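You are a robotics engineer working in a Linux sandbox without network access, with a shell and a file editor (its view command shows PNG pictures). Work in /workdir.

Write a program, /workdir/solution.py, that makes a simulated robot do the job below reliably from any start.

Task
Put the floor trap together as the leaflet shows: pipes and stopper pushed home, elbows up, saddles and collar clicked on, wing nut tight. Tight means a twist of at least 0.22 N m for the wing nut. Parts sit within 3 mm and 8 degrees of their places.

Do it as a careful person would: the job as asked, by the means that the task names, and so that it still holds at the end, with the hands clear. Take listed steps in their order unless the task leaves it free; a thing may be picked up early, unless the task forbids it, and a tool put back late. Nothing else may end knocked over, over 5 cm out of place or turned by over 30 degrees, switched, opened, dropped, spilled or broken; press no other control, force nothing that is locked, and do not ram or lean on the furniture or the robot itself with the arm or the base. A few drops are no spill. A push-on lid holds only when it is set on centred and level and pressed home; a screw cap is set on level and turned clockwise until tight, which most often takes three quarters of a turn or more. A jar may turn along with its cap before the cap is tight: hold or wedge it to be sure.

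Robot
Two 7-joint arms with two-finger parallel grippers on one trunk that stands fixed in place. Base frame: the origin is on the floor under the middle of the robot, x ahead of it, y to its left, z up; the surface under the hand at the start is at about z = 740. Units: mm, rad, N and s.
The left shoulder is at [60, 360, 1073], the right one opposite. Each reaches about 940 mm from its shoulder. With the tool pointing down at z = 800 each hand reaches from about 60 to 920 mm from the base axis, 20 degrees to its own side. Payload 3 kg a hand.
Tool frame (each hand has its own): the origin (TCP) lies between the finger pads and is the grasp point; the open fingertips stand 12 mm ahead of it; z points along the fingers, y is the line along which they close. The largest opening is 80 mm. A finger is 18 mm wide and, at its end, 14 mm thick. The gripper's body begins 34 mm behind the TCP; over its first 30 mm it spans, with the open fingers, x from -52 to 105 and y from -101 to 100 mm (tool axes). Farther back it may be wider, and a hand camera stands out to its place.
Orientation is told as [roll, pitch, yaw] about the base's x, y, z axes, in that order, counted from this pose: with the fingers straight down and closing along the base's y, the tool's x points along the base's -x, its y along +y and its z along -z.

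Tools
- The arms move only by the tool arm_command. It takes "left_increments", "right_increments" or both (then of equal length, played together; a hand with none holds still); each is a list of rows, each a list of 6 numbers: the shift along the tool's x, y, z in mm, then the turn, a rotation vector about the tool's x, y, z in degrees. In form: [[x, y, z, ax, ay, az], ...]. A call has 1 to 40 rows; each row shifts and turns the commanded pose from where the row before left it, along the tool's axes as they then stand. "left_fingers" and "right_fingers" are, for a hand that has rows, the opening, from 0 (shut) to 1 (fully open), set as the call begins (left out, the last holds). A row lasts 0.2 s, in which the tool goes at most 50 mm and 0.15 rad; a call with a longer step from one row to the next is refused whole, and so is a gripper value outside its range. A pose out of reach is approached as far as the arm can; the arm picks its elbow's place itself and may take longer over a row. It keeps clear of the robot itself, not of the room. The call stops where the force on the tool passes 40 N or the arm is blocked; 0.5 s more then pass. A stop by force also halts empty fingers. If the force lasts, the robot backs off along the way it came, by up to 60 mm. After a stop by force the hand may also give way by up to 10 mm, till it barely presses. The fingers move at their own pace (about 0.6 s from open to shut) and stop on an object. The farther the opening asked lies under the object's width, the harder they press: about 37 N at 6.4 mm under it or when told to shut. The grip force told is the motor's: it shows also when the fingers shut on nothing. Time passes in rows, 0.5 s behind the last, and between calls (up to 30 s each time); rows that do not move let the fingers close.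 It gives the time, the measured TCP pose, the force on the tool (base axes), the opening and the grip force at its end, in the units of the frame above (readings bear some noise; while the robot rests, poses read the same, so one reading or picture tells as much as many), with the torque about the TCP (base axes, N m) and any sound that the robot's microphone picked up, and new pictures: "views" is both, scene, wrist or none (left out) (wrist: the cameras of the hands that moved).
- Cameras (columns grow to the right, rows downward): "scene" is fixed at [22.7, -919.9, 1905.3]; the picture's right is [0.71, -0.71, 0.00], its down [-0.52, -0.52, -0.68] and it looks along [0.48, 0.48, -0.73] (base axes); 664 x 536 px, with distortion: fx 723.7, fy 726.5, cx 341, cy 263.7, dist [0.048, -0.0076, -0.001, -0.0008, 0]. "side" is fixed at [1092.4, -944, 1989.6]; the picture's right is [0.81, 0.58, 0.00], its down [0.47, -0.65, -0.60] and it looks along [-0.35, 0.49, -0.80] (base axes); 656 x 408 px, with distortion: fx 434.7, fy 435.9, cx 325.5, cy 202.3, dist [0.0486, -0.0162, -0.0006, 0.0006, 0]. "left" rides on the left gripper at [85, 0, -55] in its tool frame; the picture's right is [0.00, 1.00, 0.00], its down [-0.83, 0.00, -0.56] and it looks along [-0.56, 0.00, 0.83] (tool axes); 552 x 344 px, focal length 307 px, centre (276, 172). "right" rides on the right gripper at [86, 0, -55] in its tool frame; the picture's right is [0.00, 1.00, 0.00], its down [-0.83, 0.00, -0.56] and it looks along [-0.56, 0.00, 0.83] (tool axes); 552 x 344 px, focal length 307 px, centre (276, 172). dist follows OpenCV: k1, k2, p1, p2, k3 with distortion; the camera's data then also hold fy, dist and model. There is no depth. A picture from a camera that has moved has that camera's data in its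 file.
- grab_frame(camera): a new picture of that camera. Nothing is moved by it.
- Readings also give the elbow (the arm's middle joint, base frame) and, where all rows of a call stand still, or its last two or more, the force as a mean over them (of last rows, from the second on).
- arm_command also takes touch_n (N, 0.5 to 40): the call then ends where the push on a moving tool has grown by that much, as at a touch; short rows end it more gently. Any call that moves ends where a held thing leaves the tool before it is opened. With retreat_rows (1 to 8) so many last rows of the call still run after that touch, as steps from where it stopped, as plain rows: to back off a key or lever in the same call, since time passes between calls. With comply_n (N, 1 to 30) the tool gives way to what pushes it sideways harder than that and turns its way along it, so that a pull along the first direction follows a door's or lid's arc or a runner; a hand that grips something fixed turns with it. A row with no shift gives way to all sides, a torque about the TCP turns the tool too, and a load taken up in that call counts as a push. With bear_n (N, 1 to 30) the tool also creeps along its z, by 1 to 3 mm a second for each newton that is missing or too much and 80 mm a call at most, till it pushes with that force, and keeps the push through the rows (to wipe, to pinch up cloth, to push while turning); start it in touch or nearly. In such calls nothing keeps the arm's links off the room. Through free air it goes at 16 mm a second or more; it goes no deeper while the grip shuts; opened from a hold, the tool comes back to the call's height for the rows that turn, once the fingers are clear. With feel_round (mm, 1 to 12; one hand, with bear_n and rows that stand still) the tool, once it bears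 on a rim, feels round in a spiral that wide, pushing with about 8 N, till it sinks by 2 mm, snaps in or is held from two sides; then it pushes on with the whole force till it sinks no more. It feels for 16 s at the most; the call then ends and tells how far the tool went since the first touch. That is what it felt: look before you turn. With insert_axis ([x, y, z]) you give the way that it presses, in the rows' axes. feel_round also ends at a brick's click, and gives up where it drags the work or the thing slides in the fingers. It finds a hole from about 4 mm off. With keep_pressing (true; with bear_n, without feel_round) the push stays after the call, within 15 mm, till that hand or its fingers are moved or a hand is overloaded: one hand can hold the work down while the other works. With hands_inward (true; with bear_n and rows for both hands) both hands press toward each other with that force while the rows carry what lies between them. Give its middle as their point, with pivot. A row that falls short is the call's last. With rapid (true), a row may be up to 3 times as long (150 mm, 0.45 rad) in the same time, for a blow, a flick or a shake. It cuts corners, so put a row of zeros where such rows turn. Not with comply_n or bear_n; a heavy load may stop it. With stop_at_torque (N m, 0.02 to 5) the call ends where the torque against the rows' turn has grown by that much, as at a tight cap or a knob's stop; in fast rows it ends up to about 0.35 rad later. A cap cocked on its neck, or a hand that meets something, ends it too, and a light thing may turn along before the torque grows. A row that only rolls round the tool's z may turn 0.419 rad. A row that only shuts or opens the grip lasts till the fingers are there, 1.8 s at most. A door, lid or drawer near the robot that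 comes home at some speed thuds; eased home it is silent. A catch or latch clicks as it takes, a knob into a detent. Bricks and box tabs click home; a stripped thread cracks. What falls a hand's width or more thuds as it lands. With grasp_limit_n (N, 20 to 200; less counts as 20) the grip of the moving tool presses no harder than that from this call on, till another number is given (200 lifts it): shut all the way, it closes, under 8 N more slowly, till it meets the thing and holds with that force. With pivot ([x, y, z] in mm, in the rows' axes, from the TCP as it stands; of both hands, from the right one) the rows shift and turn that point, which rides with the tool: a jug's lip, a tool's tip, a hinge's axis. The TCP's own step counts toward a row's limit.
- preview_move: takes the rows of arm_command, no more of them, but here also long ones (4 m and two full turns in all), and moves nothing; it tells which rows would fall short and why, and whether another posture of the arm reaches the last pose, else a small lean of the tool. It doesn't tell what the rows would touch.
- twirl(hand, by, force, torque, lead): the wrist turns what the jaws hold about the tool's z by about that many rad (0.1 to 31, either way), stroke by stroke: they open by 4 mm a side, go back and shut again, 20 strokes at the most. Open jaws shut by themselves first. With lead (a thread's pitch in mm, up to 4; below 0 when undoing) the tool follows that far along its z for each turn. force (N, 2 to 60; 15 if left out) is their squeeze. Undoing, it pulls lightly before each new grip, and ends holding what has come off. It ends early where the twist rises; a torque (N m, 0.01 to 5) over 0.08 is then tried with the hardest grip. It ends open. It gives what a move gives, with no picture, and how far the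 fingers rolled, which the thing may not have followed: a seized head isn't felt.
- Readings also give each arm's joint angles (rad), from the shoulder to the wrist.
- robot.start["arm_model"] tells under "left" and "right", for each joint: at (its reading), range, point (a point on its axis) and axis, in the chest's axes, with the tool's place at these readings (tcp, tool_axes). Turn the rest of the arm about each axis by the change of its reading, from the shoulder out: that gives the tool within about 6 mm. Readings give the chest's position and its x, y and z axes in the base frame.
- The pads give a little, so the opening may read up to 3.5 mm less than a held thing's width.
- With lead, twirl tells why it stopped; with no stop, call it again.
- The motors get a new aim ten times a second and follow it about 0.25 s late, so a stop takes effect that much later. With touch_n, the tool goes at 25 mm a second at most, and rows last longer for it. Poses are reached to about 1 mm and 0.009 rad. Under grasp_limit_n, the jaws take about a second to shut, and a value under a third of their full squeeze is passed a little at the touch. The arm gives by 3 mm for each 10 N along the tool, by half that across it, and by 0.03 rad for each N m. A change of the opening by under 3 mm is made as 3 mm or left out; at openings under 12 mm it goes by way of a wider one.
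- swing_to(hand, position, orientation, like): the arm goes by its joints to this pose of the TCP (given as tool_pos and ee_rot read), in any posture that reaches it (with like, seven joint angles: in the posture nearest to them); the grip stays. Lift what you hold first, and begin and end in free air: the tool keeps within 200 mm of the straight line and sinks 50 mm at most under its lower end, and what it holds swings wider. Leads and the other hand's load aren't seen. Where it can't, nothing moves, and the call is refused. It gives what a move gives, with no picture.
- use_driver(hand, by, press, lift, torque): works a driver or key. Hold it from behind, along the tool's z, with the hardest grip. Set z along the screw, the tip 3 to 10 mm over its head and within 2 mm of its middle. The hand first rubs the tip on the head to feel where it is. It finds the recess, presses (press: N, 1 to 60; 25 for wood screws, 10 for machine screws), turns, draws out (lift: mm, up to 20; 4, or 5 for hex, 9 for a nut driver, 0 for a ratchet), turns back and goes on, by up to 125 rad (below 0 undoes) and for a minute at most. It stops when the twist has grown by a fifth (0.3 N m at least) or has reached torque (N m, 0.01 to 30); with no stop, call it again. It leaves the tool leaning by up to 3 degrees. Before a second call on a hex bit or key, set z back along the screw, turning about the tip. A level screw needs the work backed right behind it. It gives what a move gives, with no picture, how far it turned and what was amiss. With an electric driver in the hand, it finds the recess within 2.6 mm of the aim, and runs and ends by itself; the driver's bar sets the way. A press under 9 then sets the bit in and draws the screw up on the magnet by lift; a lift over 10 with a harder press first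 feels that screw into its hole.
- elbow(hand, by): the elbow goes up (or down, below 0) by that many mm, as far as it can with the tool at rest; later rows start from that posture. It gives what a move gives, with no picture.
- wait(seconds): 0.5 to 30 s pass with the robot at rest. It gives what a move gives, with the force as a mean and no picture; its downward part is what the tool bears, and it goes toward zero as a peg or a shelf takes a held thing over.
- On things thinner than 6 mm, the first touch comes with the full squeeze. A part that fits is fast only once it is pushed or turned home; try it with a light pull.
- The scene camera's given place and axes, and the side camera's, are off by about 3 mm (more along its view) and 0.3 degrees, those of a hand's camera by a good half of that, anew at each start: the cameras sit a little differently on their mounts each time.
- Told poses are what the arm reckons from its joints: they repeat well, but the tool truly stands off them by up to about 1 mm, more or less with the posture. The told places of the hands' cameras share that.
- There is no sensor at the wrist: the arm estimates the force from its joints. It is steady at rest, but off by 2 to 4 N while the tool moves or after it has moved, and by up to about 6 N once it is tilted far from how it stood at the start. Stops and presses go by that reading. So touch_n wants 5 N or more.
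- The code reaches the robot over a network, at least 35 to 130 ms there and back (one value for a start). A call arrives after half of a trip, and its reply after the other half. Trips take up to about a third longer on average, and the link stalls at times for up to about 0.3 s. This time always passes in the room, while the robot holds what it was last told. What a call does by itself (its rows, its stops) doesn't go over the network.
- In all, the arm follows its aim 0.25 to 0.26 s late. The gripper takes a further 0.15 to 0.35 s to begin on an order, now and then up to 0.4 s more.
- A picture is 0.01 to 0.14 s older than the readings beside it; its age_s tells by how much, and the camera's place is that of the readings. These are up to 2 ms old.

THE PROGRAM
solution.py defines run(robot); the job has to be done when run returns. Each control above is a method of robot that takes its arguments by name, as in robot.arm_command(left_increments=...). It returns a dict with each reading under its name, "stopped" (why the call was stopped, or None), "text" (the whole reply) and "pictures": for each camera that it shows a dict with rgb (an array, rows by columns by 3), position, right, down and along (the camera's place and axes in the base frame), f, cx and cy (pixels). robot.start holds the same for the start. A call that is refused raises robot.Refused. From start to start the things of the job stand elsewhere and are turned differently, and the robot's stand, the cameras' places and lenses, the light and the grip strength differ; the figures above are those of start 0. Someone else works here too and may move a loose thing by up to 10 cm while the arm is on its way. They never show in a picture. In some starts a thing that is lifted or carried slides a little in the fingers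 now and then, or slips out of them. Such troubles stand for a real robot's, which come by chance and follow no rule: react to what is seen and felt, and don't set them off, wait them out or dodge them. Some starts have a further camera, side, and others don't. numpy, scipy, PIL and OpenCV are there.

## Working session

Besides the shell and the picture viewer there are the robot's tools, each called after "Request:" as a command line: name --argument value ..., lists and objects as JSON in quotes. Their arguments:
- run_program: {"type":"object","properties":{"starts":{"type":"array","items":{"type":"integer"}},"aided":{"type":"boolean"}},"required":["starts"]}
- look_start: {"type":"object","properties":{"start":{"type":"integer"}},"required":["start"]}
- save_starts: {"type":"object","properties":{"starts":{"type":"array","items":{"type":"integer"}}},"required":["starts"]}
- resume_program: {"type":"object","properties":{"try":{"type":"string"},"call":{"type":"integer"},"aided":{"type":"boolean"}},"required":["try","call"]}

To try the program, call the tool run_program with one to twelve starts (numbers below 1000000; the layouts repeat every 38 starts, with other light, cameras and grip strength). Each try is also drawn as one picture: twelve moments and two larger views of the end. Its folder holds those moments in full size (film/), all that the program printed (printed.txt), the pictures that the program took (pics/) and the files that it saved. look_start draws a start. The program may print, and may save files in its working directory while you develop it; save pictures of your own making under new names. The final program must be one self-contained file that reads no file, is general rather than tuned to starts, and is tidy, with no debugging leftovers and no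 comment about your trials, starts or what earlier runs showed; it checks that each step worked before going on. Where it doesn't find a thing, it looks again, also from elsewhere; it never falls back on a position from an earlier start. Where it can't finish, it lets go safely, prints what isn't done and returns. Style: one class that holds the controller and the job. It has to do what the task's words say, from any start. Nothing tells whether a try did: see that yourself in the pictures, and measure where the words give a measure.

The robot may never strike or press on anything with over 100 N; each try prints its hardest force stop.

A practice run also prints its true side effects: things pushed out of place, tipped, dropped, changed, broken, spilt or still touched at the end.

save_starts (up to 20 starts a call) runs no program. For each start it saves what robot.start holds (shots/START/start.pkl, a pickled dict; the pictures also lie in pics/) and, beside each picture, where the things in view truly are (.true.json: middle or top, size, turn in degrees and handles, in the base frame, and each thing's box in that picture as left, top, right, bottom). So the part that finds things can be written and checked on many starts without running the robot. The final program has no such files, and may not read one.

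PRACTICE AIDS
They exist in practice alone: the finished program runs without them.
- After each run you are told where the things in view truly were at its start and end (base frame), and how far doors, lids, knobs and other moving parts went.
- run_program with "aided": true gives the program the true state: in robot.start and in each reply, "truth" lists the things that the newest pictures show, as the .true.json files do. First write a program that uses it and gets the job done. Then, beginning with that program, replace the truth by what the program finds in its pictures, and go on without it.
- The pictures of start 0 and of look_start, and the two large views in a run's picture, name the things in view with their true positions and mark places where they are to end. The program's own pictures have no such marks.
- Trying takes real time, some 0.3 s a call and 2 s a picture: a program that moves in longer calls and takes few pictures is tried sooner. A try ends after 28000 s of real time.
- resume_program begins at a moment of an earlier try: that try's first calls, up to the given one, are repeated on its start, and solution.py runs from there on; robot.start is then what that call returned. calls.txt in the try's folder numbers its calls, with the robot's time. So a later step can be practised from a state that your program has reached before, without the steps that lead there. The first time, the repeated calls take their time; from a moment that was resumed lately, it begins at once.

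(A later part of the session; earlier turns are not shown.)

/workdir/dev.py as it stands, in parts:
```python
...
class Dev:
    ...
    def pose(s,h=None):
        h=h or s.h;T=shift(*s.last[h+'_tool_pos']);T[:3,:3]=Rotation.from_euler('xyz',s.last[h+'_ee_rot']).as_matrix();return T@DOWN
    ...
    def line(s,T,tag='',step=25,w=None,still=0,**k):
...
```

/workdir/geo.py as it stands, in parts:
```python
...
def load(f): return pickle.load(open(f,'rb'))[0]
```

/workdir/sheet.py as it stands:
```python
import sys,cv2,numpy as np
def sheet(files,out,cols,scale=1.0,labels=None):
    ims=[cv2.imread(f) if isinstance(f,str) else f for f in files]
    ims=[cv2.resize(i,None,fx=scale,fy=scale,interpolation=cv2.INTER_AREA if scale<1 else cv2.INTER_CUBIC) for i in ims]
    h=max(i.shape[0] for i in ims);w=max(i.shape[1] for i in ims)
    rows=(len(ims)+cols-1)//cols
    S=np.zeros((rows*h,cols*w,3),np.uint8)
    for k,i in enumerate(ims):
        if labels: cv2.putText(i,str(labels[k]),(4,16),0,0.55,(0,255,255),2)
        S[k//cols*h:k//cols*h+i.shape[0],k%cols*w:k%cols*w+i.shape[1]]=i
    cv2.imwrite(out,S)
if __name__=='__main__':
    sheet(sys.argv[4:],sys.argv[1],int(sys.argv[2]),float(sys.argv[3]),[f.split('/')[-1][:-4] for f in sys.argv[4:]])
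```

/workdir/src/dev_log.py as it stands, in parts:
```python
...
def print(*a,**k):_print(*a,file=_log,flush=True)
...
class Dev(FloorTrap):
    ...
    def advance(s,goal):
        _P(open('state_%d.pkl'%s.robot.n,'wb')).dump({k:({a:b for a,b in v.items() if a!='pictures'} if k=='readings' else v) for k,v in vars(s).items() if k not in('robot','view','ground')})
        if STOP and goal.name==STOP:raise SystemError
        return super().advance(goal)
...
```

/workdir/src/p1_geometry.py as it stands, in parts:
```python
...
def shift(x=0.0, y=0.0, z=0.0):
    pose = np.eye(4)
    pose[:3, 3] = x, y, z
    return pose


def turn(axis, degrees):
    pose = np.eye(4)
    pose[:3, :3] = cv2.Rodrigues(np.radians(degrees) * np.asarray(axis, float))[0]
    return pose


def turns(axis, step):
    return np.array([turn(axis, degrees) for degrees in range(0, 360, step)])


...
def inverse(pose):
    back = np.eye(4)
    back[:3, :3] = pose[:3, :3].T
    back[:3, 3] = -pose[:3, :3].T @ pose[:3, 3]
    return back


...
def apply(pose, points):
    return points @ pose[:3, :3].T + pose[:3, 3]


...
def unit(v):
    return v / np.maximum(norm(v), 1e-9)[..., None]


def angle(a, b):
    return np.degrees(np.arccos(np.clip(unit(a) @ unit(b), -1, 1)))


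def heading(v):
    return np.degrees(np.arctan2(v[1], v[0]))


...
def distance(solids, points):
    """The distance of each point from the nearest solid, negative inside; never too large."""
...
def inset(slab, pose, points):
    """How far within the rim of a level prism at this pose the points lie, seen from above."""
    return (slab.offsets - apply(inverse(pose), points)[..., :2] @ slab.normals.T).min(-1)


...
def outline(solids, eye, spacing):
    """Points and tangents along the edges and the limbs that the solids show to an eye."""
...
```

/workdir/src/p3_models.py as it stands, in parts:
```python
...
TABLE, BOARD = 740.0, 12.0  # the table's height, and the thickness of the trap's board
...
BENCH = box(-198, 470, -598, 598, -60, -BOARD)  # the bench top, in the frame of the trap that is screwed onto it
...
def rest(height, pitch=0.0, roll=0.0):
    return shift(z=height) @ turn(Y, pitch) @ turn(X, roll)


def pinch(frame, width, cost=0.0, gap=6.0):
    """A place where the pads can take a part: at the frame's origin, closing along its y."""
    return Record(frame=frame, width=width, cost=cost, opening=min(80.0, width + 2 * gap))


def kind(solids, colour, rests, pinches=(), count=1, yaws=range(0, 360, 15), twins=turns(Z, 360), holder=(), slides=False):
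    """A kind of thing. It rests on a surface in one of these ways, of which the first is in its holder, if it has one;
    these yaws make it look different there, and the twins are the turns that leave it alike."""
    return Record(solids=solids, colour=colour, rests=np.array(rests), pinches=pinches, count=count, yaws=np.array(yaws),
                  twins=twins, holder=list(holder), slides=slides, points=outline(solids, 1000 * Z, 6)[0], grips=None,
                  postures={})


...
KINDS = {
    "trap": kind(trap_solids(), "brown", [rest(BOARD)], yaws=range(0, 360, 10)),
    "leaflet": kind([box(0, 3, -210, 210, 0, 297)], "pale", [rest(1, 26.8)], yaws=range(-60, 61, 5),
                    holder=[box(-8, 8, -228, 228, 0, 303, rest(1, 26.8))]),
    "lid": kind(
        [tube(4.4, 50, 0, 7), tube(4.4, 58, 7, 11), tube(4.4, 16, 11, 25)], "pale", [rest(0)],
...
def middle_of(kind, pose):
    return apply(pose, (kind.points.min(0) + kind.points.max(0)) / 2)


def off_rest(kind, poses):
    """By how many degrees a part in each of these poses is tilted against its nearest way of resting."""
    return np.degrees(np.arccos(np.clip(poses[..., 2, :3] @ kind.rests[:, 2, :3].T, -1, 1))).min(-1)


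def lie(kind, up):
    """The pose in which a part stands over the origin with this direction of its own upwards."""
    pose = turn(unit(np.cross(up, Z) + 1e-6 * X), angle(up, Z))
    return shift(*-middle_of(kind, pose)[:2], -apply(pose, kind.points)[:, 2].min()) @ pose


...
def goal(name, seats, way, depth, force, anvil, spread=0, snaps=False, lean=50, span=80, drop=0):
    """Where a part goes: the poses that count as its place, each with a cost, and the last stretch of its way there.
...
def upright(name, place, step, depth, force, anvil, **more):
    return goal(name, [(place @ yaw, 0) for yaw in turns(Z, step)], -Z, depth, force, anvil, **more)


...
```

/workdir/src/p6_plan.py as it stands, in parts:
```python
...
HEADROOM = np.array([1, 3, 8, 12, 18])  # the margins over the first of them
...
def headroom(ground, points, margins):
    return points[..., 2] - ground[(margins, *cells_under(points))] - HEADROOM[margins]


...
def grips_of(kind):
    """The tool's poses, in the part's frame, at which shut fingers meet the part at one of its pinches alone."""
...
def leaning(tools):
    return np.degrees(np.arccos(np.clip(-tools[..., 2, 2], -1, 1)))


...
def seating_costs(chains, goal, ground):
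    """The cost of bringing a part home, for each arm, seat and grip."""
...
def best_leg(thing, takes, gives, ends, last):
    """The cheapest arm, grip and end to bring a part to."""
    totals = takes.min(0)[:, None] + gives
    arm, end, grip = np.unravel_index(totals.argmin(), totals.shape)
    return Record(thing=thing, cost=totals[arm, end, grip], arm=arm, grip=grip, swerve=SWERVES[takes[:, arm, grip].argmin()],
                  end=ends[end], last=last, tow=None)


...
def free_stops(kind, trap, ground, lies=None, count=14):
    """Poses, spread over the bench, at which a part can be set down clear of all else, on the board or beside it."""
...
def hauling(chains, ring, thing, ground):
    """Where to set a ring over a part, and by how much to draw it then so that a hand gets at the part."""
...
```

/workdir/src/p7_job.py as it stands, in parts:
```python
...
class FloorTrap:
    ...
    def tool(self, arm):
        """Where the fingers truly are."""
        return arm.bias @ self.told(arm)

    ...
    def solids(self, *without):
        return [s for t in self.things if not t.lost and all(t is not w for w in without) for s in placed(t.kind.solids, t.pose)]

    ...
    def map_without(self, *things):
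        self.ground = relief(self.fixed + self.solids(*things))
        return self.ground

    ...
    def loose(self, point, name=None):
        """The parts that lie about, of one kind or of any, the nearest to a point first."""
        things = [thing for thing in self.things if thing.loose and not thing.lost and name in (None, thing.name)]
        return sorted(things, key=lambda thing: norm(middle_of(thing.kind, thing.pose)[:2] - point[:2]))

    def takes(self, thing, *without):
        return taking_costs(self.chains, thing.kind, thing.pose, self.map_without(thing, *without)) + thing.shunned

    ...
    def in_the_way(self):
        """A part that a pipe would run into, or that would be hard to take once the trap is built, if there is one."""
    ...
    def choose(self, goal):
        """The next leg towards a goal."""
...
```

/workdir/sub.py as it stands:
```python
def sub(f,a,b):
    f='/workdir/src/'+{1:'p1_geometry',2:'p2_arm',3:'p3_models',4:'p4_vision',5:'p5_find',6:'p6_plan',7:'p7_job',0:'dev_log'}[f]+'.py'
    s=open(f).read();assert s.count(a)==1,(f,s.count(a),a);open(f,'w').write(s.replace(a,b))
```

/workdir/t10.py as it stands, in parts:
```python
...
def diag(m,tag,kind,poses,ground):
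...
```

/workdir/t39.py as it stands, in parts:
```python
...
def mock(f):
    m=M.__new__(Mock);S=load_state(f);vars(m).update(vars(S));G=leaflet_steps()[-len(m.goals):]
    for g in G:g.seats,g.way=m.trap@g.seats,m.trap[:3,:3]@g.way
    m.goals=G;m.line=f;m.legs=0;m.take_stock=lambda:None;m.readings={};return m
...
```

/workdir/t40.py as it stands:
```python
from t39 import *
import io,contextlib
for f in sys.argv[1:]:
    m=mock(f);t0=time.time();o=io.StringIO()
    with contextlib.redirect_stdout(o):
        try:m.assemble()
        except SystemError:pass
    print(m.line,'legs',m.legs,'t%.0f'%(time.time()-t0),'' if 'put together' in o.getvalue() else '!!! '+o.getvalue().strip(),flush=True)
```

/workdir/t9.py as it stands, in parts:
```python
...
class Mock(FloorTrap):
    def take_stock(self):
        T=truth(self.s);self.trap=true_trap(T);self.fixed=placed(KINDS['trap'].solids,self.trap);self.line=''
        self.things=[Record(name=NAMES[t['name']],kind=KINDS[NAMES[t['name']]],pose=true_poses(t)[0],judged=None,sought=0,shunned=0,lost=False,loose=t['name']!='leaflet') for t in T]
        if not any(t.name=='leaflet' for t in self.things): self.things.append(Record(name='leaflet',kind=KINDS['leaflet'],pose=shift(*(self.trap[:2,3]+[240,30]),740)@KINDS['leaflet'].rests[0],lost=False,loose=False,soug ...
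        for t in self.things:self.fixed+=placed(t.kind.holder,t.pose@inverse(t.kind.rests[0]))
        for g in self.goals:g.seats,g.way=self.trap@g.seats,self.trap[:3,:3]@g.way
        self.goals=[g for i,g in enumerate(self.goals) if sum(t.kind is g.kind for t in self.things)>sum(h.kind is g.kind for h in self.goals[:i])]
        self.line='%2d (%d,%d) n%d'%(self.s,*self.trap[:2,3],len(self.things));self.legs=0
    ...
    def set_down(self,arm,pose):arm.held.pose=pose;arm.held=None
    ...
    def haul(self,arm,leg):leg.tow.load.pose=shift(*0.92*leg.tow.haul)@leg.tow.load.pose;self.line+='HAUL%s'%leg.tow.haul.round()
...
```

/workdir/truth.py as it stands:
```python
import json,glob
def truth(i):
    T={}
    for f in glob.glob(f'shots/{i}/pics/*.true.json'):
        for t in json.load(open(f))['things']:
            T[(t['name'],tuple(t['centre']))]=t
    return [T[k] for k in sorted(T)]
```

```bash
cd /workdir; export OMP_NUM_THREADS=1; cat t39.py; cat lab.py | head -40; ls runs/025_start7/state_* | head -3; grep TAKE runs/025_start7/log.txt | head -6 | cut -c1-120; python3 t40.py 025_start7/state_98.pkl | cut -c1-700
```

```text
from t10 import *
from lab import _U
def mock(f):
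    m=M.__new__(Mock);S=load_state(f);vars(m).update(vars(S));G=leaflet_steps()[-len(m.goals):]
    for g in G:g.seats,g.way=m.trap@g.seats,m.trap[:3,:3]@g.way
    m.goals=G;m.line=f;m.legs=0;m.take_stock=lambda:None;m.readings={};return m
if __name__=='__main__':
    m=mock('025_start30/state_98.pkl');print(m.things[0].pose[:3,3]-m.trap[:3,3],heading(m.things[0].pose[:3,1]))
    th=min((t for t in m.things if t.name=='saddle'),key=lambda t:norm(t.pose[:2,3]-m.trap[:2,3]-(175,0)));col=m.loose(m.trap[:3,3],'collar')[0];ring=col.kind
    diag(m,'take',th.kind,th.pose[None],m.map_without(th))
    others=m.loose(middle_of(th.kind,th.pose))[1:4];print([(o.name,o.pose[:2,3].round()) for o in others])
    for wo in [[]]+[[o] for o in others]+[others]:
        t0=time.time();tow=hauling(m.chains,ring,th,m.map_without(col,th,*wo));print([o.name for o in wo],tow.cost,getattr(tow,'haul',None),time.time()-t0)
    ground=m.map_without(col,th,*others);points,middle=apply(th.pose,th.kind.points),middle_of(th.kind,th.pose)
    spots=lattice(*[np.arange(-28,29,2.0)]*2,[0])+(*middle[:2],points[:,2].min()+5);spots=spots[norm((points-spots[:,None])[...,:2]).max(1)<48];print(len(spots),spots.min(0),spots.max(0))
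    for length in (150,115,80):
      for haul in length*turns(Z,15)[:,:3,0]:
        track=np.vstack([ring.points[::4]+share*haul for share in np.linspace(0,1,8)]);h=headroom(ground,track+spots[:,None],0).min(1)
        if h.max()>0:
            print(haul.round(),h.max(),(h>0).sum(),taking_costs(m.chains,th.kind,shift(*.9*haul)@th.pose,ground).min())
            c=spots[h>0];diag(m,'   ',ring,shift(*c[np.argmax(c@haul)])@turns(Z,20)[:1],ground)
import glob,pickle,time,sys
for _f in sorted(glob.glob('/workdir/src/p[1-7]*.py')): exec(compile(open(_f).read(),_f,'exec'))
from sheet import sheet
np.set_printoptions(precision=2,suppress=True,linewidth=200)
NAMES={'test bung':'bung','siphon baffle':'baffle','sealing lid':'lid','inlet branch':'branch','pipe saddle':'saddle','blanking stopper':'stopper','outlet pipe':'outlet','riser collar':'collar','wing nut':'nut','leaflet':'leaflet'}
STARTS=[0,1,10,12,17,21,24,28]
def survey(s):
    st,shots,things=pickle.load(open(f'/workdir/runs/014_start{s}/survey.pkl','rb'));V=[]
    for h,tag,tool,q,pic in shots:
        v=make_view(pic,tool,CAMERA,80);v.told=v.pose;v.hand=h;v.tag=tag;v.q=np.array(q);v.tool=tool;V.append(v)
    return st,V,things
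def true_poses(t):
    """candidate model poses for a truth record"""
    n=NAMES[t['name']];k=KINDS[n];c=np.array(t['centre']);y=t['yaw']
    def at(yaw,r,off):
        R=turn(Z,yaw)@r;o=c-R[:3,:3]@np.array(off,float);return shift(o[0],o[1],TABLE)@R
    if n=='branch': return [at(y-90,k.rests[0],(-37,0,13.5))]
    if n in('outlet','stopper'): return [at(y-90,k.rests[0],(0,0,0))]
    if n=='baffle': return [at(a,k.rests[0],(0,0,43)) for a in(0,180)]
    if n=='leaflet': return [at(y+90,k.rests[0],(0,0,148))]
    if n=='saddle': return [at(y+a,k.rests[int(c[2]>760)],(0,0,29)) for a in(0,180,90,-90)]
    return [at(y,k.rests[0],(0,0,0))]
def true_trap(things):
    b=[t for t in things if t['name']=='siphon baffle'][0];return shift(b['centre'][0]-87,b['centre'][1]+275,752)
def draw(v,models,scale=2,others=()):
    im=cv2.resize(np.clip(v.rgb-12,0,255).astype(np.uint8)[...,::-1],None,fx=scale,fy=scale,interpolation=cv2.INTER_CUBIC)
    for m in models:
        e=visible_edges(v,m,others)
        for p,w in zip(e.pixels,e.weights): cv2.circle(im,tuple(((p+.5)*scale*16-8).astype(int)),12,(0,255,0) if w>.5 else (255,128,0),-1,cv2.LINE_AA,4)
    return im
def calibrated(s):
    st,V,things=survey(s);cal=pickle.load(open('/workdir/tmp/cal.pkl','rb'))
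    for v in V:v.pose=v.told@nudge(cal[s,v.hand][0])
    return st,V,things,{h:cal[s,h][1] for h in('left','right')}
class _U(pickle.Unpickler):
    def persistent_load(self,n):return KINDS[n]
def load_views(f):
    V,things,trap=_U(open('/workdir/runs/'+f,'rb')).load()
    for v in V:
        v.rgb=v.rgb.astype(np.float32)+12;v.slopes=[cv2.Sobel(v.rgb,-1,dx,1-dx,scale=0.125) for dx in (1,0)]
runs/025_start7/state_173.pkl
runs/025_start7/state_195.pkl
runs/025_start7/state_220.pkl
#155 t340 TAKE collar r [ 858. -525.  759.] cost 16.2 w10 lean 0>0 sw [0. 0. 0.] [600.  40. 752.]
#173 t403 TAKE collar l [600.  40. 771.] cost 6.3 w10 lean 0>0 sw [0. 0. 0.] [680. 440. 740.]
#195 t452 TAKE collar l [680. 440. 759.] cost 12.7 w10 lean 40>40 sw [0. 0. 0.] [880. -28. 745.]
#235 t548 TAKE bung l [875.  59. 757.] cost 9.5 w47 lean 30>30 sw [0. 0. 0.] [ 580. -340.  740.]
#254 t597 TAKE baffle r [ 781. -354.  787.] cost 0.6 w32 lean 8>10 sw [0. 0. 0.] home
#329 t749 TAKE baffle r [ 776. -357.  786.] cost 0.5 w32 lean 6>10 sw [0. 0. 0.] homeTraceback (most recent call last):
  File "/workdir/t40.py", line 6, in <module>
    try:m.assemble()
        ~~~~~~~~~~^^
  File "/workdir/src/p7_job.py", line 649, in assemble
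    self.achieve(self.goals[0])
    ~~~~~~~~~~~~^^^^^^^^^^^^^^^
  File "/workdir/src/p7_job.py", line 636, in achieve
    if self.advance(goal):
       ~~~~~~~~~~~~^^^^^^
  File "/workdir/src/p7_job.py", line 590, in advance
    self.seek(thing)
    ~~~~~~~~~^^^^^^^
  File "/workdir/src/p7_job.py", line 272, in seek
    views = [view for arm in self.arms for view in self.overview(arm, offset)]
                                                   ~~~~~~~~~~~~~^^^^^^^^^^^^^
  File "/workdir/src/p7_job.py", line 172, in overview
    return self.looks(arm, [shift(x + offset, arm.side * (y + offset), z) @ turn(Z, arm.side * yaw + offset) @ turn(Y, pitch) @ DOWN
           ~~~~~~~~~~^^^^^^^^^^^^^^^^^^^^^^^^^^^^^^^^^^^^^^^^^^^^^^^^^^^^^^^^^^^^^^^^^^^^^^^^^^^^^^^^^^^^^^^^^^^^^^^^^^^^^^^^^^^^^^^
                            for x, y, z, yaw, pitch in SURVEY])
                            ^^^^^^^^^^^^^^^^^^^^^^^^^^^^^^^^^^^
  File "/workdir/src/p7_job.py", line 167, in looks
    self.travel(arm, tool)
    ~~~~~~~~~~~^^^^^^^^^^^
  File "/workdir/src/p7_job.py", line 115, in travel
    self.cruise(arm, target)
    ~~~~~~~~~~~^^^^^^^^^^^^^
  File "/workdir/src/p7_job.py", line 119, in cruise
    arm.aim = self.told(arm)
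              ~~~~~~~~~^^^^^
  File "/workdir/src/p7_job.py", line 45, in told
    pose = shift(*self.reading(arm, "tool_pos"))
                  ~~~~~~~~~~~~^^^^^^^^^^^^^^^^^
  File "/workdir/src/p7_job.py", line 42, in reading
    return np.array(self.readings[f"{arm.hand}_{name}"])
                    ~~~~~~~~~~~~~^^^^^^^^^^^^^^^^^^^^^^
KeyError: 'right_tool_pos'
```

```bash
cd /workdir; export OMP_NUM_THREADS=1; python3 t40.py 025_start7/state_155.pkl | cut -c1-700; cat > t41.py <<'EOF'
from t9 import *
m=Mock(Record(start=st));m.s=7;m.take_stock()
for i in range(4):
    leg=m.choose(m.goals[0]);print(leg.thing.name,'rl'[leg.arm],leg.cost,leg.thing.pose[:3,3],'->',leg.end[:3,3],leg.tow is not None)
    th=m.in_the_way();col=m.loose(m.trap[:3,3],'collar')[0]
    tow=hauling(m.chains,col.kind,th,m.map_without(col,th));print('  tow',th.name,tow.cost,tow.haul,tow.costs.min((1,2)),tow.ends[0,:3,3]);tk=m.takes(col);print('  takes',tk.min((0,2)),'direct',best_leg(col,tk,tow.costs,tow.ends,True).cost)
    leg.thing.pose=leg.end
EOF
python3 t41.py; cat t10.py | head -30
```

```text
collar r 11.321998187749344 [ 859. -526.  740.] -> [599.97  39.98 752.  ] False
  tow bung 6.013073810441863 [ 0. 80.  0.] [ inf 6.01] [861.  -6. 745.]
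  takes [0.31  inf] direct inf
collar r 6.459155787505952 [599.97  39.98 752.  ] -> [ 780.04 -600.    740.  ] False
from t9 import *
def diag(m,tag,kind,poses,ground):
    g=grips_of(kind);own=np.array([own_costs(kind,p) for p in poses]);r,c=np.nonzero(np.isfinite(own));tools=poses[r]@g.tool[c]
    pts,mm=hand_points(tools,g.opening[c],g.width[c]);hr=headroom(ground,pts,mm);hb=hr[:,mm==1].min(1);hf=hr[:,mm==0].min(1)
    line='%s grips %d own %d body %d fingers %d both %d'%(tag,len(g.tool),len(r),(hb>=0).sum(),(hf>=0).sum(),((hb>=0)&(hf>=0)).sum())
    k=(hb>=0)&(hf>=0)
    for h,ch in zip('rl',m.chains):
        q,ok=postures(ch,tools);a=arm_room(ground,*arm_balls(ch,q));line+=' | %s ik %d +hand %d +arm %d'%(h,ok.sum(),(ok&k).sum(),(ok&k&(a>=0)).sum())
        if (ok&k).any() and not (ok&k&(a>=0)).any():line+=' best %.0f'%a[ok&k].max()
    print(line)
class M(Mock):
    def advance(self,goal):
        self.n=getattr(self,'n',0)+1 if getattr(self,'g',None) is goal else 0;self.g=goal
        if self.n>3:self.recover()
        return super().advance(goal)
    def recover(self):
        g=self.goals[0];th=self.loose(g.seats[0,:3,3],g.name)[0];ground=self.map_without(th)
        print(self.line);print(g.name,(inverse(self.trap)@th.pose)[:3,3],'yaw %.0f'%heading(th.pose[:3,1]));diag(self,'  take',th.kind,th.pose[None],ground);diag(self,'  seat',th.kind,g.seats,ground);diag(self,'  entry',th.kind,shift(*-g.way*(g.depth+8))@g.seats,ground)
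        im=np.clip((self.map_without()[0]-740)*2,0,255).astype(np.uint8)[50:370,65:715][::-1,::-1];ims.append(cv2.applyColorMap(im,cv2.COLORMAP_TURBO))
        raise SystemError
if __name__=='__main__':
  ims=[]
  for s in map(int,sys.argv[1:]):
    m=M(Record(start=st));m.s=s
    try:m.assemble()
    except SystemError:pass
  if ims:sheet(ims,'tmp/a.png',2,1.1,sys.argv[1:])Traceback (most recent call last):
  File "/workdir/t40.py", line 4, in <module>
    m=mock(f);t0=time.time();o=io.StringIO()
  File "/workdir/t39.py", line 4, in mock
    m=M.__new__(Mock);S=load_state(f);vars(m).update(vars(S));G=leaflet_steps()[-len(m.goals):]
                        ~~~~~~~~~~^^^
  File "/workdir/lab.py", line 43, in load_state
    s=FloorTrap.__new__(FloorTrap);vars(s).update(_U(open('/workdir/runs/'+f,'rb')).load());s.chains=[a.chain for a in s.arms];s.map_without();return s
                                                     ~~~~^^^^^^^^^^^^^^^^^^^^^^^^^
FileNotFoundError: [Errno 2] No such file or directory: '/workdir/runs/025_start7/state_155.pkl'
Traceback (most recent call last):
  File "/workdir/t41.py", line 6, in <module>
    tow=hauling(m.chains,col.kind,th,m.map_without(col,th));print('  tow',th.name,tow.cost,tow.haul,tow.costs.min((1,2)),tow.ends[0,:3,3]);tk=m.takes(col);print('  takes',tk.min((0,2)),'direct',best_leg(col,tk,tow.costs,tow.ends,True).cost)
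                                                                                           ^^^^^^^^
AttributeError: 'types.SimpleNamespace' object has no attribute 'haul'
```

```bash
cd /workdir; export OMP_NUM_THREADS=1; cat > e13.py <<'EOF'
from sub import sub
sub(7,'''                leg.tow, leg.last = tow if leg.last else None, False
''','''                leg.tow = tow
''')
sub(7,'''            if came and not leg.last:
                if leg.tow:
                    self.haul(arm, leg)
                self.set_down(arm, thing.pose if leg.tow else leg.end)
                return False
''','''            if came and (leg.tow or not leg.last):
                if leg.last:
                    self.haul(arm, leg)
                self.set_down(arm, thing.pose if leg.last else leg.end)
                thing.judged = leg.end if leg.tow else None
                return False
''')
EOF
python3 e13.py; python3 t9.py 7 | cut -c1-600; cat > stable.py <<'EOF'
from lab import *
from scipy.optimize import minimize
def stable(kind):
    lo,hi=kind.points.min(0),kind.points.max(0);rng=np.random.default_rng(0);P=rng.uniform(lo,hi,(60000,3));com=P[distance(kind.solids,P)<0].mean(0)
    Q=outline(kind.solids,1000*Z,2)[0]-com
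    from scipy.spatial import ConvexHull
    Q=Q[ConvexHull(Q).vertices];out=[]
    for u in unit(rng.standard_normal((150,3))):
        for s in np.geomspace(.06,.002,260):
            T=unit(u+s*rng.standard_normal((12,3)));T[0]=u;u=T[(-T@Q.T).max(1).argmin()]
        for o in out:
            if angle(o[0]@kind.twins[:,:3,:3],u).min()<12:o[1]+=1;break
        else:out.append([u,1,(-u@Q.T).max()])
    return sorted(out,key=lambda o:-o[1])
if __name__=='__main__':
    R={}
    for n,k in KINDS.items():
        if k.pinches:R[n]=stable(k);print(n,' '.join('%s:%d%%h%.0f'%(u.round(2),c/1.5,h) for u,c,h in R[n] if c>2))
    pickle.dump(R,open('tmp/stable.pkl','wb'))
EOF
python3 stable.py
```

```text
 7 (694,-80) n16 *col:r11(0>0) *col:l7(30>30)HAUL[ 0. 80.  0.] *col:r6(0>0) *bun:l9(30>30) baf:r1(7>10) out:l6(1>2) out:r2(12>14) sto:l7(10>10) sto:l3(19>19) bra:l6(3>3) bra:r1(3>0) bra:l4(3>0) bra:l1(3>0) sad:r12(26>64) sad:r1(10>10) sad:r12(21>69) sad:l1(10>10) sad:r13(15>75) sad:r1(10>10) bun:r1(0>0) bun:l1(0>0) bun:l1(0>0) col:r3(19>20) lid:r1(0>0) nut:r0(0>0) legs 25 t50 
lid [ 0. -0. -1.]:54%h18 [-0.  0.  1.]:45%h7
branch [0. 1. 0.]:44%h23 [ 0. -1. -0.]:38%h24 [0.06 0.   1.  ]:12%h26 [ 0.4  -0.03 -0.92]:4%h46
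outlet [ 0.05  0.99 -0.16]:92%h27 [-1. -0.  0.]:5%h48 [ 1.  0. -0.]:2%h52
stopper [-0.  1.  0.]:76%h23 [-1. -0. -0.]:15%h20 [ 1.  0. -0.]:8%h23
collar [-0. -0. -1.]:42%h17 [ 0. -0.  1.]:32%h21 [-0.15  0.99 -0.  ]:25%h59
baffle [1. 0. 0.]:100%h2
bung [-0.    0.66 -0.75]:32%h19 [ 0. -0.  1.]:28%h12 [-0.87  0.   -0.49]:7%h23 [ 0.  0. -1.]:7%h20 [-0.19  0.93  0.31]:4%h22 [ 0.95 -0.05  0.31]:4%h22 [ 0.54 -0.78  0.31]:4%h22 [ 0.81 -0.5   0.31]:3%h22 [-0.28 -0.91  0.31]:2%h22 [0.81 0.5  0.31]:2%h22 [-0.54 -0.78  0.31]:2%h22
saddle [ 1.   -0.   -0.03]:85%h8 [-0.  -0.8 -0.6]:6%h26 [0. 0. 1.]:4%h32 [-0. -0. -1.]:4%h26
nut [ 0.   -0.78 -0.63]:27%h10 [ 0. -0.  1.]:22%h8 [-0.33  0.94  0.  ]:14%h9 [-0.33 -0.94 -0.  ]:13%h9 [0.11 0.99 0.  ]:12%h9 [-0.11  0.99 -0.  ]:8%h9 [ 0. -0. -1.]:2%h13
```

```bash
cd /workdir; export OMP_NUM_THREADS=1; cat > t42.py <<'EOF'
# t42.py kind n [pose index list]: mock recovery of fallen parts, from real states of runs 027
from t39 import *
import io,contextlib,re,copy
from scipy.spatial import ConvexHull
ST=pickle.load(open('tmp/stable.pkl','rb'));HULL={}
def hull(n):
    if n not in HULL:
        k=KINDS[n];lo,hi=k.points.min(0),k.points.max(0);P=np.random.default_rng(0).uniform(lo,hi,(60000,3));com=P[distance(k.solids,P)<0].mean(0)
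        Q=outline(k.solids,1000*Z,2)[0]-com;HULL[n]=Q[ConvexHull(Q).vertices]
    return HULL[n]
def topple(n,pose):
    k=KINDS[n];Q=hull(n);u=u0=pose[2,:3];rng=np.random.default_rng(0)
    for s in np.geomspace(.03,.002,400):
        T=unit(u+s*rng.standard_normal((12,3)));T[0]=u;u=T[(-T@Q.T).max(1).argmin()]
    if angle(u,u0)<4:return pose
    floor=apply(pose,k.points)[:,2].min();mid=middle_of(k,pose);R=pose@turn(unit(np.cross(u,u0)),angle(u,u0))
    R=shift(*(mid-middle_of(k,R))[:2],floor-apply(R,k.points)[:,2].min())@R;tw=R@k.twins;return tw[off_rest(k,tw).argmin()]
def set_down(self,arm,pose):
    arm.held.pose=topple(arm.held.name,pose);self.line+='[t%.0f]'%off_rest(arm.held.kind,arm.held.pose) if arm.held.pose is not pose else '';arm.held=None
Mock.set_down=set_down
def states(name):
    out=[]
    for d in sorted(glob.glob('runs/027_*')):
        for m in re.finditer(r'#(\d+) t\d+ TAKE %s .*home'%name,open(d+'/log.txt').read()):
            if glob.glob(d+'/state_%s.pkl'%m[1]):out.append(d[5:]+'/state_%s.pkl'%m[1])
    return out
def case(name,u,seed):
    rng=np.random.default_rng(seed);S=states(name);m=mock(S[rng.integers(len(S))]);g=m.goals[0];k=g.kind;m.fixed0=m.fixed
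    th=m.last if m.last is not None and m.last.name==name and m.last.loose else m.loose(g.seats[0,:3,3],name)[0];ground=m.map_without(th)
    for _ in range(500):
        p=th.pose[:3,3]+rng.uniform(0,.8)*(g.seats[0,:3,3]-th.pose[:3,3])+rng.normal(0,30,3)
        P=shift(p[0],p[1],TABLE)@turn(Z,rng.uniform(0,360))@lie(k,u);pts=apply(P,k.points);e=inset(KINDS['trap'].solids[0],m.trap,pts)
        if e.min()>0:P=shift(z=BOARD)@P;pts=apply(P,k.points)
        elif e.max()>0:continue
        if headroom(ground,pts,0).min()>-1.6 and inset(BENCH,m.trap,pts).min()>0:break
    tw=P@k.twins;th.pose=tw[off_rest(k,tw).argmin()];m.line+=' @%s'%(inverse(m.trap)@P)[:2,3].round().astype(int);m.th=th;return m
if __name__=='__main__':
    name,n=sys.argv[1],int(sys.argv[2]);V=len(sys.argv)>4
    for i in eval(sys.argv[3]):
        u=ST[name][i][0];ok=0;t0=time.time()
        for seed in range(n):
            m=case(name,u,seed)
            try:
                for _ in range(8):
                    if m.advance(m.goals[0]):ok+=1;break
                else:m.line+=' LOOP'
                if V or 'LOOP' in m.line:print('   ',seed,m.line[4:260])
            except Impasse as e:print('   ',seed,m.line[4:200],'IMPASSE')
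        print(name,u.round(2),'%d/%d'%(ok,n),'t%.0f'%(time.time()-t0),flush=True)
EOF
(timeout 560 python3 t42.py bung 5 "[0,2,3,4]" v > tmp/f_bung.txt 2>&1 &); timeout 560 bash -c 'python3 t42.py baffle 6 "[0]" v; python3 t42.py stopper 4 "[1,2]" v; python3 t42.py nut 4 "[0,2]" v' ; cat tmp/f_bung.txt
```

```text
    0 start34/state_116.pkl @[ 196 -225] IMPASSE
    1 start16/state_116.pkl @[  91 -137] IMPASSE
    2 start34/state_116.pkl @[  39 -107] baf:r15(10>84)[t88] baf:r15(10>84)[t88] baf:r15(10>84)[t88] baf:r15(10>84)[t88] baf:r15(10>84)[t88] baf:r15(10>84)[t88] baf:r15(10>84)[t88] baf:r15(10>84)[t88] LOOP
    3 start34/state_116.pkl @[  59 -107] baf:r15(10>84)[t88] baf:r15(10>84)[t88] baf:r15(10>84)[t88] baf:r15(10>84)[t88] baf:r15(10>84)[t88] baf:r15(10>84)[t88] baf:r15(10>84)[t88] baf:r15(10>84)[t88] LOOP
    4 start17/state_98.pkl @[  22 -219] baf:r15(10>84)[t88] IMPASSE
    5 start17/state_98.pkl @[ 181 -145] baf:r15(10>84)[t88] IMPASSE
baffle [1. 0. 0.] 0/6 t37
    0 start34/state_188.pkl @[162 244] sto:l16(29>59) sto:l3(19>19)
    1 start16/state_237.pkl @[ 25 152] sto:l15(49>40) sto:l3(19>19)
    2 start34/state_188.pkl @[133 203] IMPASSE
    3 start30/state_235.pkl @[ 84 484] sto:l15(49>40) sto:r2(19>19)
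stopper [-1. -0. -0.] 3/4 t10
    0 start34/state_188.pkl @[128 200] sto:l5(29>46)[t0] sto:r2(20>19)
    1 start16/state_237.pkl @[ 25 152] sto:l8(29>46)[t0] sto:l3(20>19)
    2 start34/state_188.pkl @[133 203] sto:l6(19>43)[t0] sto:l2(19>19)
    3 start30/state_235.pkl @[ 84 484] sto:l16(40>76)[t90] sto:r10(10>73)[t0] sto:r2(19>19)
stopper [ 1.  0. -0.] 4/4 t34
    0 start34/state_710.pkl @[ -60 -314] IMPASSE
    1 start16/state_761.pkl @[ -56 -141] IMPASSE
    2 start34/state_710.pkl @[ -93 -374] IMPASSE
    3 start30/state_789.pkl @[-132 -155] IMPASSE
nut [ 0.   -0.78 -0.63] 0/4 t7
    0 start34/state_710.pkl @[ -54 -298] IMPASSE
    1 start16/state_761.pkl @[ -58 -158] IMPASSE
    2 start34/state_710.pkl @[ -76 -373] IMPASSE
    3 start30/state_789.pkl @[-136 -172] nut:r22(19>59)s8,18,-0.7[t0] nut:l1(0>0)
nut [-0.33  0.94  0.  ] 1/4 t6
```

```bash
cd /workdir; sleep 120; cat tmp/f_bung.txt; ps aux | grep t42 | head -3
```

```text
    0 start34/state_529.pkl @[-135  105] bun:l2(14>14)
    1 start16/state_641.pkl @[-113   85] *col:r5(30>30)HAUL[-106.  106.    0.] bun:l12(58>38)[t0] bun:r1(0>0)
    2 start34/state_529.pkl @[-106   65] bun:l2(14>14)
    3 start30/state_653.pkl @[-88 377] bun:l13(28>68)[t0] bun:l1(0>0)
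    4 start30/state_617.pkl @[178 225] bun:l1(0>0)
bung [-0.    0.66 -0.75] 5/5 t203
    0 start34/state_529.pkl @[-117  103] bun:l2(14>14)
    1 start16/state_641.pkl @[-96  92] bun:r11(39>62)[t0] bun:l1(0>0)
    2 start34/state_529.pkl @[-104   83] bun:l2(14>14)
    3 start30/state_653.pkl @[-71 381] bun:l10(29>54)[t0] bun:l1(0>0)
    4 start30/state_617.pkl @[196 223] bun:l1(0>0)
bung [-0.87  0.   -0.49] 5/5 t20
    0 start34/state_529.pkl @[-128  113] bun:l2(14>14)
    1 start16/state_641.pkl @[-110   96] bun:l18(9>62)[t119] bun:r10(29>54)[t0] bun:r1(0>0)
    2 start34/state_529.pkl @[-114   73] bun:l2(14>14)
    3 start30/state_653.pkl @[-84 387] bun:l18(29>69)[t72] bun:r9(21>50) bun:l1(0>0)
    4 start30/state_617.pkl @[186 233] bun:l1(0>0)
bung [ 0.  0. -1.] 5/5 t30
    0 start34/state_529.pkl @[-135   99] bun:l6(52>19)
    1 start16/state_641.pkl @[-111   80] bun:l6(52>19)
    2 start34/state_529.pkl @[-101   65] bun:r6(52>19)
    3 start30/state_653.pkl @[-87 372] bun:l6(52>19)
    4 start30/state_617.pkl @[177 220] bun:l1(0>0)
bung [-0.19  0.93  0.31] 5/5 t4
agent     8336  0.0  0.0   4320  2648 ?        S    18:57   0:00 grep t42
```

```bash
cd /workdir; export OMP_NUM_THREADS=1; cat > e14.py <<'EOF'
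from sub import sub
sub(3,'''"blue", [rest(4.2, 2.1)],
        [pinch(shift(z=80.5), 32), pinch(shift(z=82.5), 32, 0.5)] + [pinch(shift(x, 0, 81), 32, 4) for x in (8.5, -8.5)],
''','''"blue", [rest(4.2, 2.1), rest(2, 90)],
        [pinch(shift(z=80.5), 32), pinch(shift(z=82.5), 32, 0.5)] + [pinch(shift(x, 0, 81), 32, 4) for x in (8.6, -8.6)]
        + [pinch(shift(x, y, 34.7) @ turn(X, 90), 69.5, 4) for x in (7.6, -7.6) for y in (31, -31)],
''')
sub(3,'''        + [pinch(shift(z=17) @ turn(Z, 90), 43, 3)], yaws''','''        + [pinch(shift(0, y, z) @ turn(Z, 90), 43, 3 + abs(y)) for y, z in ((0, 17), (4.8, 14), (-4.8, 14))]
        + [pinch(turn(Z, a + flip) @ shift(0.6, 0, 17), 43, 6) for a in (70, 80, 100, 110) for flip in (0, 180)],
        yaws''')
sub(3,'''def upright(name, place, step, depth, force, anvil, **more):
    return goal(name, [(place @ yaw, 0) for yaw in turns(Z, step)], -Z, depth, force, anvil, **more)
''','''def upright(name, place, step, depth, force, anvil, rises=(0,), **more):
    seats = [(shift(z=rise) @ place @ yaw, rise / 4) for rise in rises for yaw in turns(Z, step)]
    return goal(name, seats, -Z, depth, force, anvil, **more)
''')
sub(3,'86 * Z, lean=85','86 * Z, (0, 20), lean=85')
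sub(6,'''    around = shift(*(pose - goal.seats[0])[:3, 3]) @ goal.seats @ shift(*goal.anvil)
''','''    around = [shift(*(pose - seat)[:3, 3]) @ seat @ shift(*goal.anvil) for seat in goal.seats]
''')
sub(3,'''    return Record(solids=solids, colour=colour, rests=np.array(rests), pinches''','''    return Record(solids=solids, colour=colour, rests=np.array(rests), lies=np.array(rests[bool(holder):]), pinches''')
sub(6,'for resting in kind.rests[bool(kind.holder):]])','for resting in kind.lies])')
sub(6,'''    lies = [yaw @ resting for resting in (kind.rests[bool(kind.holder):] if lies is None else lies) for yaw in turns(Z, 30)]
    if not lies:
        return []
''','''    lies = [yaw @ resting for resting in (kind.lies if lies is None else lies) for yaw in turns(Z, 30)]
''')
sub(6,'for aim in kind.rests[:, 2, :3]]','for aim in kind.lies[:, 2, :3]]')
sub(7,'''        if leg.cost > 7 and np.isfinite(takes).any() and len(stops := free_stops(thing.kind, self.trap, self.ground)):
''','''        if leg.cost > 7 and np.isfinite(takes).any():
            stops = free_stops(thing.kind, self.trap, self.ground)
''')
EOF
python3 e14.py; (timeout 560 bash -c 'python3 t42.py nut 5 "[0,2,4]" v' > tmp/f_nut.txt 2>&1 &); timeout 560 bash -c 'python3 t42.py baffle 8 "[0]" v;  python3 t42.py saddle 4 "[1,3]" v' ; cat tmp/f_nut.txt
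```

```text
    0 start34/state_116.pkl @[ 196 -225] IMPASSE
    1 start16/state_116.pkl @[  91 -137] IMPASSE
    2 start34/state_116.pkl @[  39 -107] IMPASSE
    3 start34/state_116.pkl @[  59 -107] IMPASSE
    4 start17/state_98.pkl @[  22 -219] IMPASSE
    5 start17/state_98.pkl @[ 181 -145] IMPASSE
    6 start16/state_116.pkl @[ -29 -265] IMPASSE
    7 start34/state_116.pkl @[ -26 -124] IMPASSE
baffle [1. 0. 0.] 0/8 t35
    0 start34/state_380.pkl @[ -83 -281] sad:r12(26>64) sad:r1(10>10)
    1 start17/state_361.pkl @[-58 113] sad:r17(3>3) sad:r12(26>64) sad:r1(10>10)
    2 start34/state_380.pkl @[-122 -330] sad:r14(10>80) sad:r1(10>10)
    3 start30/state_543.pkl @[  10 -421] IMPASSE
saddle [-0.  -0.8 -0.6] 3/4 t265
    0 start34/state_380.pkl @[ -71 -261] sad:l23(39>49) sad:r12(26>64) sad:r1(10>10)
    1 start17/state_361.pkl @[-36 110] sad:l24(39>49)s0,6,0.0 sad:r12(26>64) sad:r1(10>10)
    2 start34/state_380.pkl @[ -99 -333] sad:r16(0>0) sad:r12(26>64) sad:r1(10>10)
    3 start30/state_543.pkl @[   0 -442] sad:r6(34>40)[t1] sad:r12(21>69) sad:r1(10>10)
saddle [-0. -0. -1.] 4/4 t19
    0 start34/state_710.pkl @[ -60 -314] IMPASSE
    1 start16/state_761.pkl @[ -56 -141] IMPASSE
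    2 start34/state_710.pkl @[ -93 -374] nut:r20(1>52)[t90] nut:r17(6>63)[t0] nut:r1(0>0)
    3 start30/state_789.pkl @[-132 -155] nut:r21(3>47)s0,0,-1.0[t90] nut:r28(6>63)[t0] nut:l1(0>0)
    4 start30/state_789.pkl @[ -65 -119] IMPASSE
nut [ 0.   -0.78 -0.63] 2/5 t42
    0 start34/state_710.pkl @[ -54 -298] nut:r23(21>54)s15,0,0.0[t0] nut:l1(0>0)
    1 start16/state_761.pkl @[ -58 -158] IMPASSE
    2 start34/state_710.pkl @[ -76 -373] nut:r23(21>54)s15,0,0.0[t0] nut:l1(0>0)
    3 start30/state_789.pkl @[-136 -172] nut:l19(10>58)s0,19,-0.5[t0] nut:r1(0>0)
    4 start30/state_789.pkl @[ -58 -103] IMPASSE
nut [-0.33  0.94  0.  ] 3/5 t30
    0 start34/state_710.pkl @[ -50 -300] nut:r18(40>36)s8,0,0.0[t0] nut:r1(0>0)
    1 start16/state_761.pkl @[ -62 -157] IMPASSE
    2 start34/state_710.pkl @[ -76 -377] nut:r18(25>38)s8,0,0.0[t0] nut:r1(0>0)
    3 start30/state_789.pkl @[-141 -171] IMPASSE
    4 start30/state_789.pkl @[ -55 -105] IMPASSE
nut [0.11 0.99 0.  ] 2/5 t29
```

```bash
cd /workdir; export OMP_NUM_THREADS=1; cat > t43.py <<'EOF'
from t42 import *
name=sys.argv[1];u=ST[name][int(sys.argv[2])][0]
for seed in eval(sys.argv[3]):
    m=case(name,u,seed);th=m.th;ground=m.map_without(th);g=m.goals[0];print(m.line,th.pose[2,:3],heading(th.pose[:3,2]));diag(m,' take',th.kind,th.pose[None],ground)
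    G=grips_of(th.kind);tk=m.takes(th).min(0);S=seating_costs(m.chains,g,ground).min(1)
    for a in (0,1):
        print('  take','rl'[a],[(int(G.width[i]),int(leaning(th.pose@G.tool[i])),int(tk[a,i])) for i in np.argsort(tk[a])[:6] if np.isfinite(tk[a,i])],'seat leans',sorted({int(round(leaning(g.seats[0]@G.tool[i]))) for i in np.flatnonzero(np.isfinite(S[a]))}))
EOF
python3 t43.py baffle 0 "[2,5,6]"; python3 t43.py nut 0 "[0,1,4]"
```

```text
027_start34/state_116.pkl @[  39 -107] [-1. -0.  0.] -120.41057725409974
 take grips 460 own 128 body 36 fingers 4 both 3 | r ik 87 +hand 3 +arm 3 | l ik 32 +hand 0 +arm 0
  take r [(69, 0, 5), (69, 0, 5), (32, 10, 5)] seat leans [0, 10, 20, 30, 40, 50, 60]
  take l [] seat leans [0, 10, 20, 30, 40, 50, 60, 70, 80]
027_start17/state_98.pkl @[ 181 -145] [-1. -0.  0.] -121.6346111636202
 take grips 460 own 128 body 48 fingers 4 both 4 | r ik 67 +hand 3 +arm 3 | l ik 0 +hand 0 +arm 0
  take r [(69, 0, 5), (32, 10, 5), (69, 0, 5)] seat leans [0, 10, 20, 30, 40, 50, 60]
  take l [] seat leans [0, 10, 20, 30, 40, 50, 60, 70, 80]
027_start16/state_116.pkl @[ -29 -265] [-1. -0.  0.] 15.708314840576453
 take grips 460 own 128 body 57 fingers 0 both 0 | r ik 95 +hand 0 +arm 0 | l ik 19 +hand 0 +arm 0
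  take r [] seat leans [0, 10, 20, 30, 40, 50, 60, 70]
  take l [] seat leans [0, 10, 20, 30, 40, 50]
027_start34/state_710.pkl @[ -60 -314] [ 0.   -0.78 -0.63] 58.59363841180877
 take grips 2160 own 678 body 245 fingers 2 both 2 | r ik 521 +hand 1 +arm 1 | l ik 0 +hand 0 +arm 0
  take r [(43, 1, 9)] seat leans [0]
  take l [] seat leans [0]
027_start16/state_761.pkl @[ -56 -141] [ 0.   -0.78 -0.63] -106.7391291951365
 take grips 2160 own 678 body 58 fingers 2 both 0 | r ik 380 +hand 0 +arm 0 | l ik 430 +hand 0 +arm 0
  take r [] seat leans [0]
  take l [] seat leans [0]
027_start30/state_789.pkl @[ -65 -119] [ 0.   -0.78 -0.63] 54.799059289584804
 take grips 2160 own 678 body 0 fingers 0 both 0 | r ik 285 +hand 0 +arm 0 | l ik 320 +hand 0 +arm 0
  take r [] seat leans [0]
  take l [] seat leans [0]
```

```bash
cd /workdir; export OMP_NUM_THREADS=1; cat > e15.py <<'EOF'
from sub import sub
sub(6,'''def righting(''','''def ledges(trap, ground):
    """Poses in which the baffle lies flat on the board with its tab over the rim, where slanting fingers get at it."""
    baffle, board = KINDS["baffle"], KINDS["trap"].solids[0]
    poses = np.array([trap @ turn(Z, heading(normal)) @ shift(offset - 58, along) @ baffle.lies[0]
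                      for normal, offset in zip(board.normals, board.offsets) for along in range(-150, 151, 30)])
    return poses[[headroom(ground, apply(pose, baffle.points), 2).min() > -HEADROOM[2] - 1
                  and inset(board, trap, apply(pose, 15 * Z)) > 40 for pose in poses]]


def righting(''')
sub(6,'(0.85, 0.7, 0.55, 0.4):','(0.85, 0.7, 0.55, 0.4, 0):')
sub(7,'''            stops = free_stops(thing.kind, self.trap, self.ground)
''','''            stops = free_stops(thing.kind, self.trap, self.ground)
            if thing.name == "baffle":
                stops = np.vstack([stops, ledges(self.trap, self.ground)])
''')
sub(3,'(0, 20), lean=85','lean=70')
sub(3,'''def upright(name, place, step, depth, force, anvil, rises=(0,), **more):
    seats = [(shift(z=rise) @ place @ yaw, rise / 4) for rise in rises for yaw in turns(Z, step)]
    return goal(name, seats, -Z, depth, force, anvil, **more)
''','''def upright(name, place, step, depth, force, anvil, **more):
    return goal(name, [(place @ yaw, 0) for yaw in turns(Z, step)], -Z, depth, force, anvil, **more)
''')
sub(6,'''    around = [shift(*(pose - seat)[:3, 3]) @ seat @ shift(*goal.anvil) for seat in goal.seats]
''','''    around = shift(*(pose - goal.seats[0])[:3, 3]) @ goal.seats @ shift(*goal.anvil)
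''')
EOF
python3 e15.py; (timeout 560 bash -c 'python3 t42.py nut 4 "[0]" v; python3 t42.py stopper 4 "[1]" v' > tmp/f_nut.txt 2>&1 &); timeout 560 bash -c 'python3 t42.py baffle 10 "[0]" v' ; cat tmp/f_nut.txt
```

```text
    0 start34/state_116.pkl @[ 196 -225] IMPASSE
    1 start16/state_116.pkl @[  91 -137] IMPASSE
    2 start34/state_116.pkl @[  39 -107] IMPASSE
    3 start34/state_116.pkl @[  59 -107] IMPASSE
    4 start17/state_98.pkl @[  22 -219] IMPASSE
    5 start17/state_98.pkl @[ 181 -145] IMPASSE
    6 start16/state_116.pkl @[ -29 -265] IMPASSE
    7 start34/state_116.pkl @[ -26 -124] IMPASSE
    8 start17/state_98.pkl @[  55 -186] IMPASSE
    9 start16/state_116.pkl @[  42 -127] IMPASSE
baffle [1. 0. 0.] 0/10 t43
    0 start34/state_710.pkl @[ -60 -314] nut:r23(1>1) nut:r20(1>52)[t90] nut:r17(6>63)[t0] nut:r1(0>0)
    1 start16/state_761.pkl @[ -56 -141] IMPASSE
    2 start34/state_710.pkl @[ -93 -374] nut:r20(1>52)[t90] nut:r17(6>63)[t0] nut:r1(0>0)
    3 start30/state_789.pkl @[-132 -155] nut:r21(3>47)s0,0,-1.0[t90] nut:r28(6>63)[t0] nut:l1(0>0)
nut [ 0.   -0.78 -0.63] 3/4 t39
```

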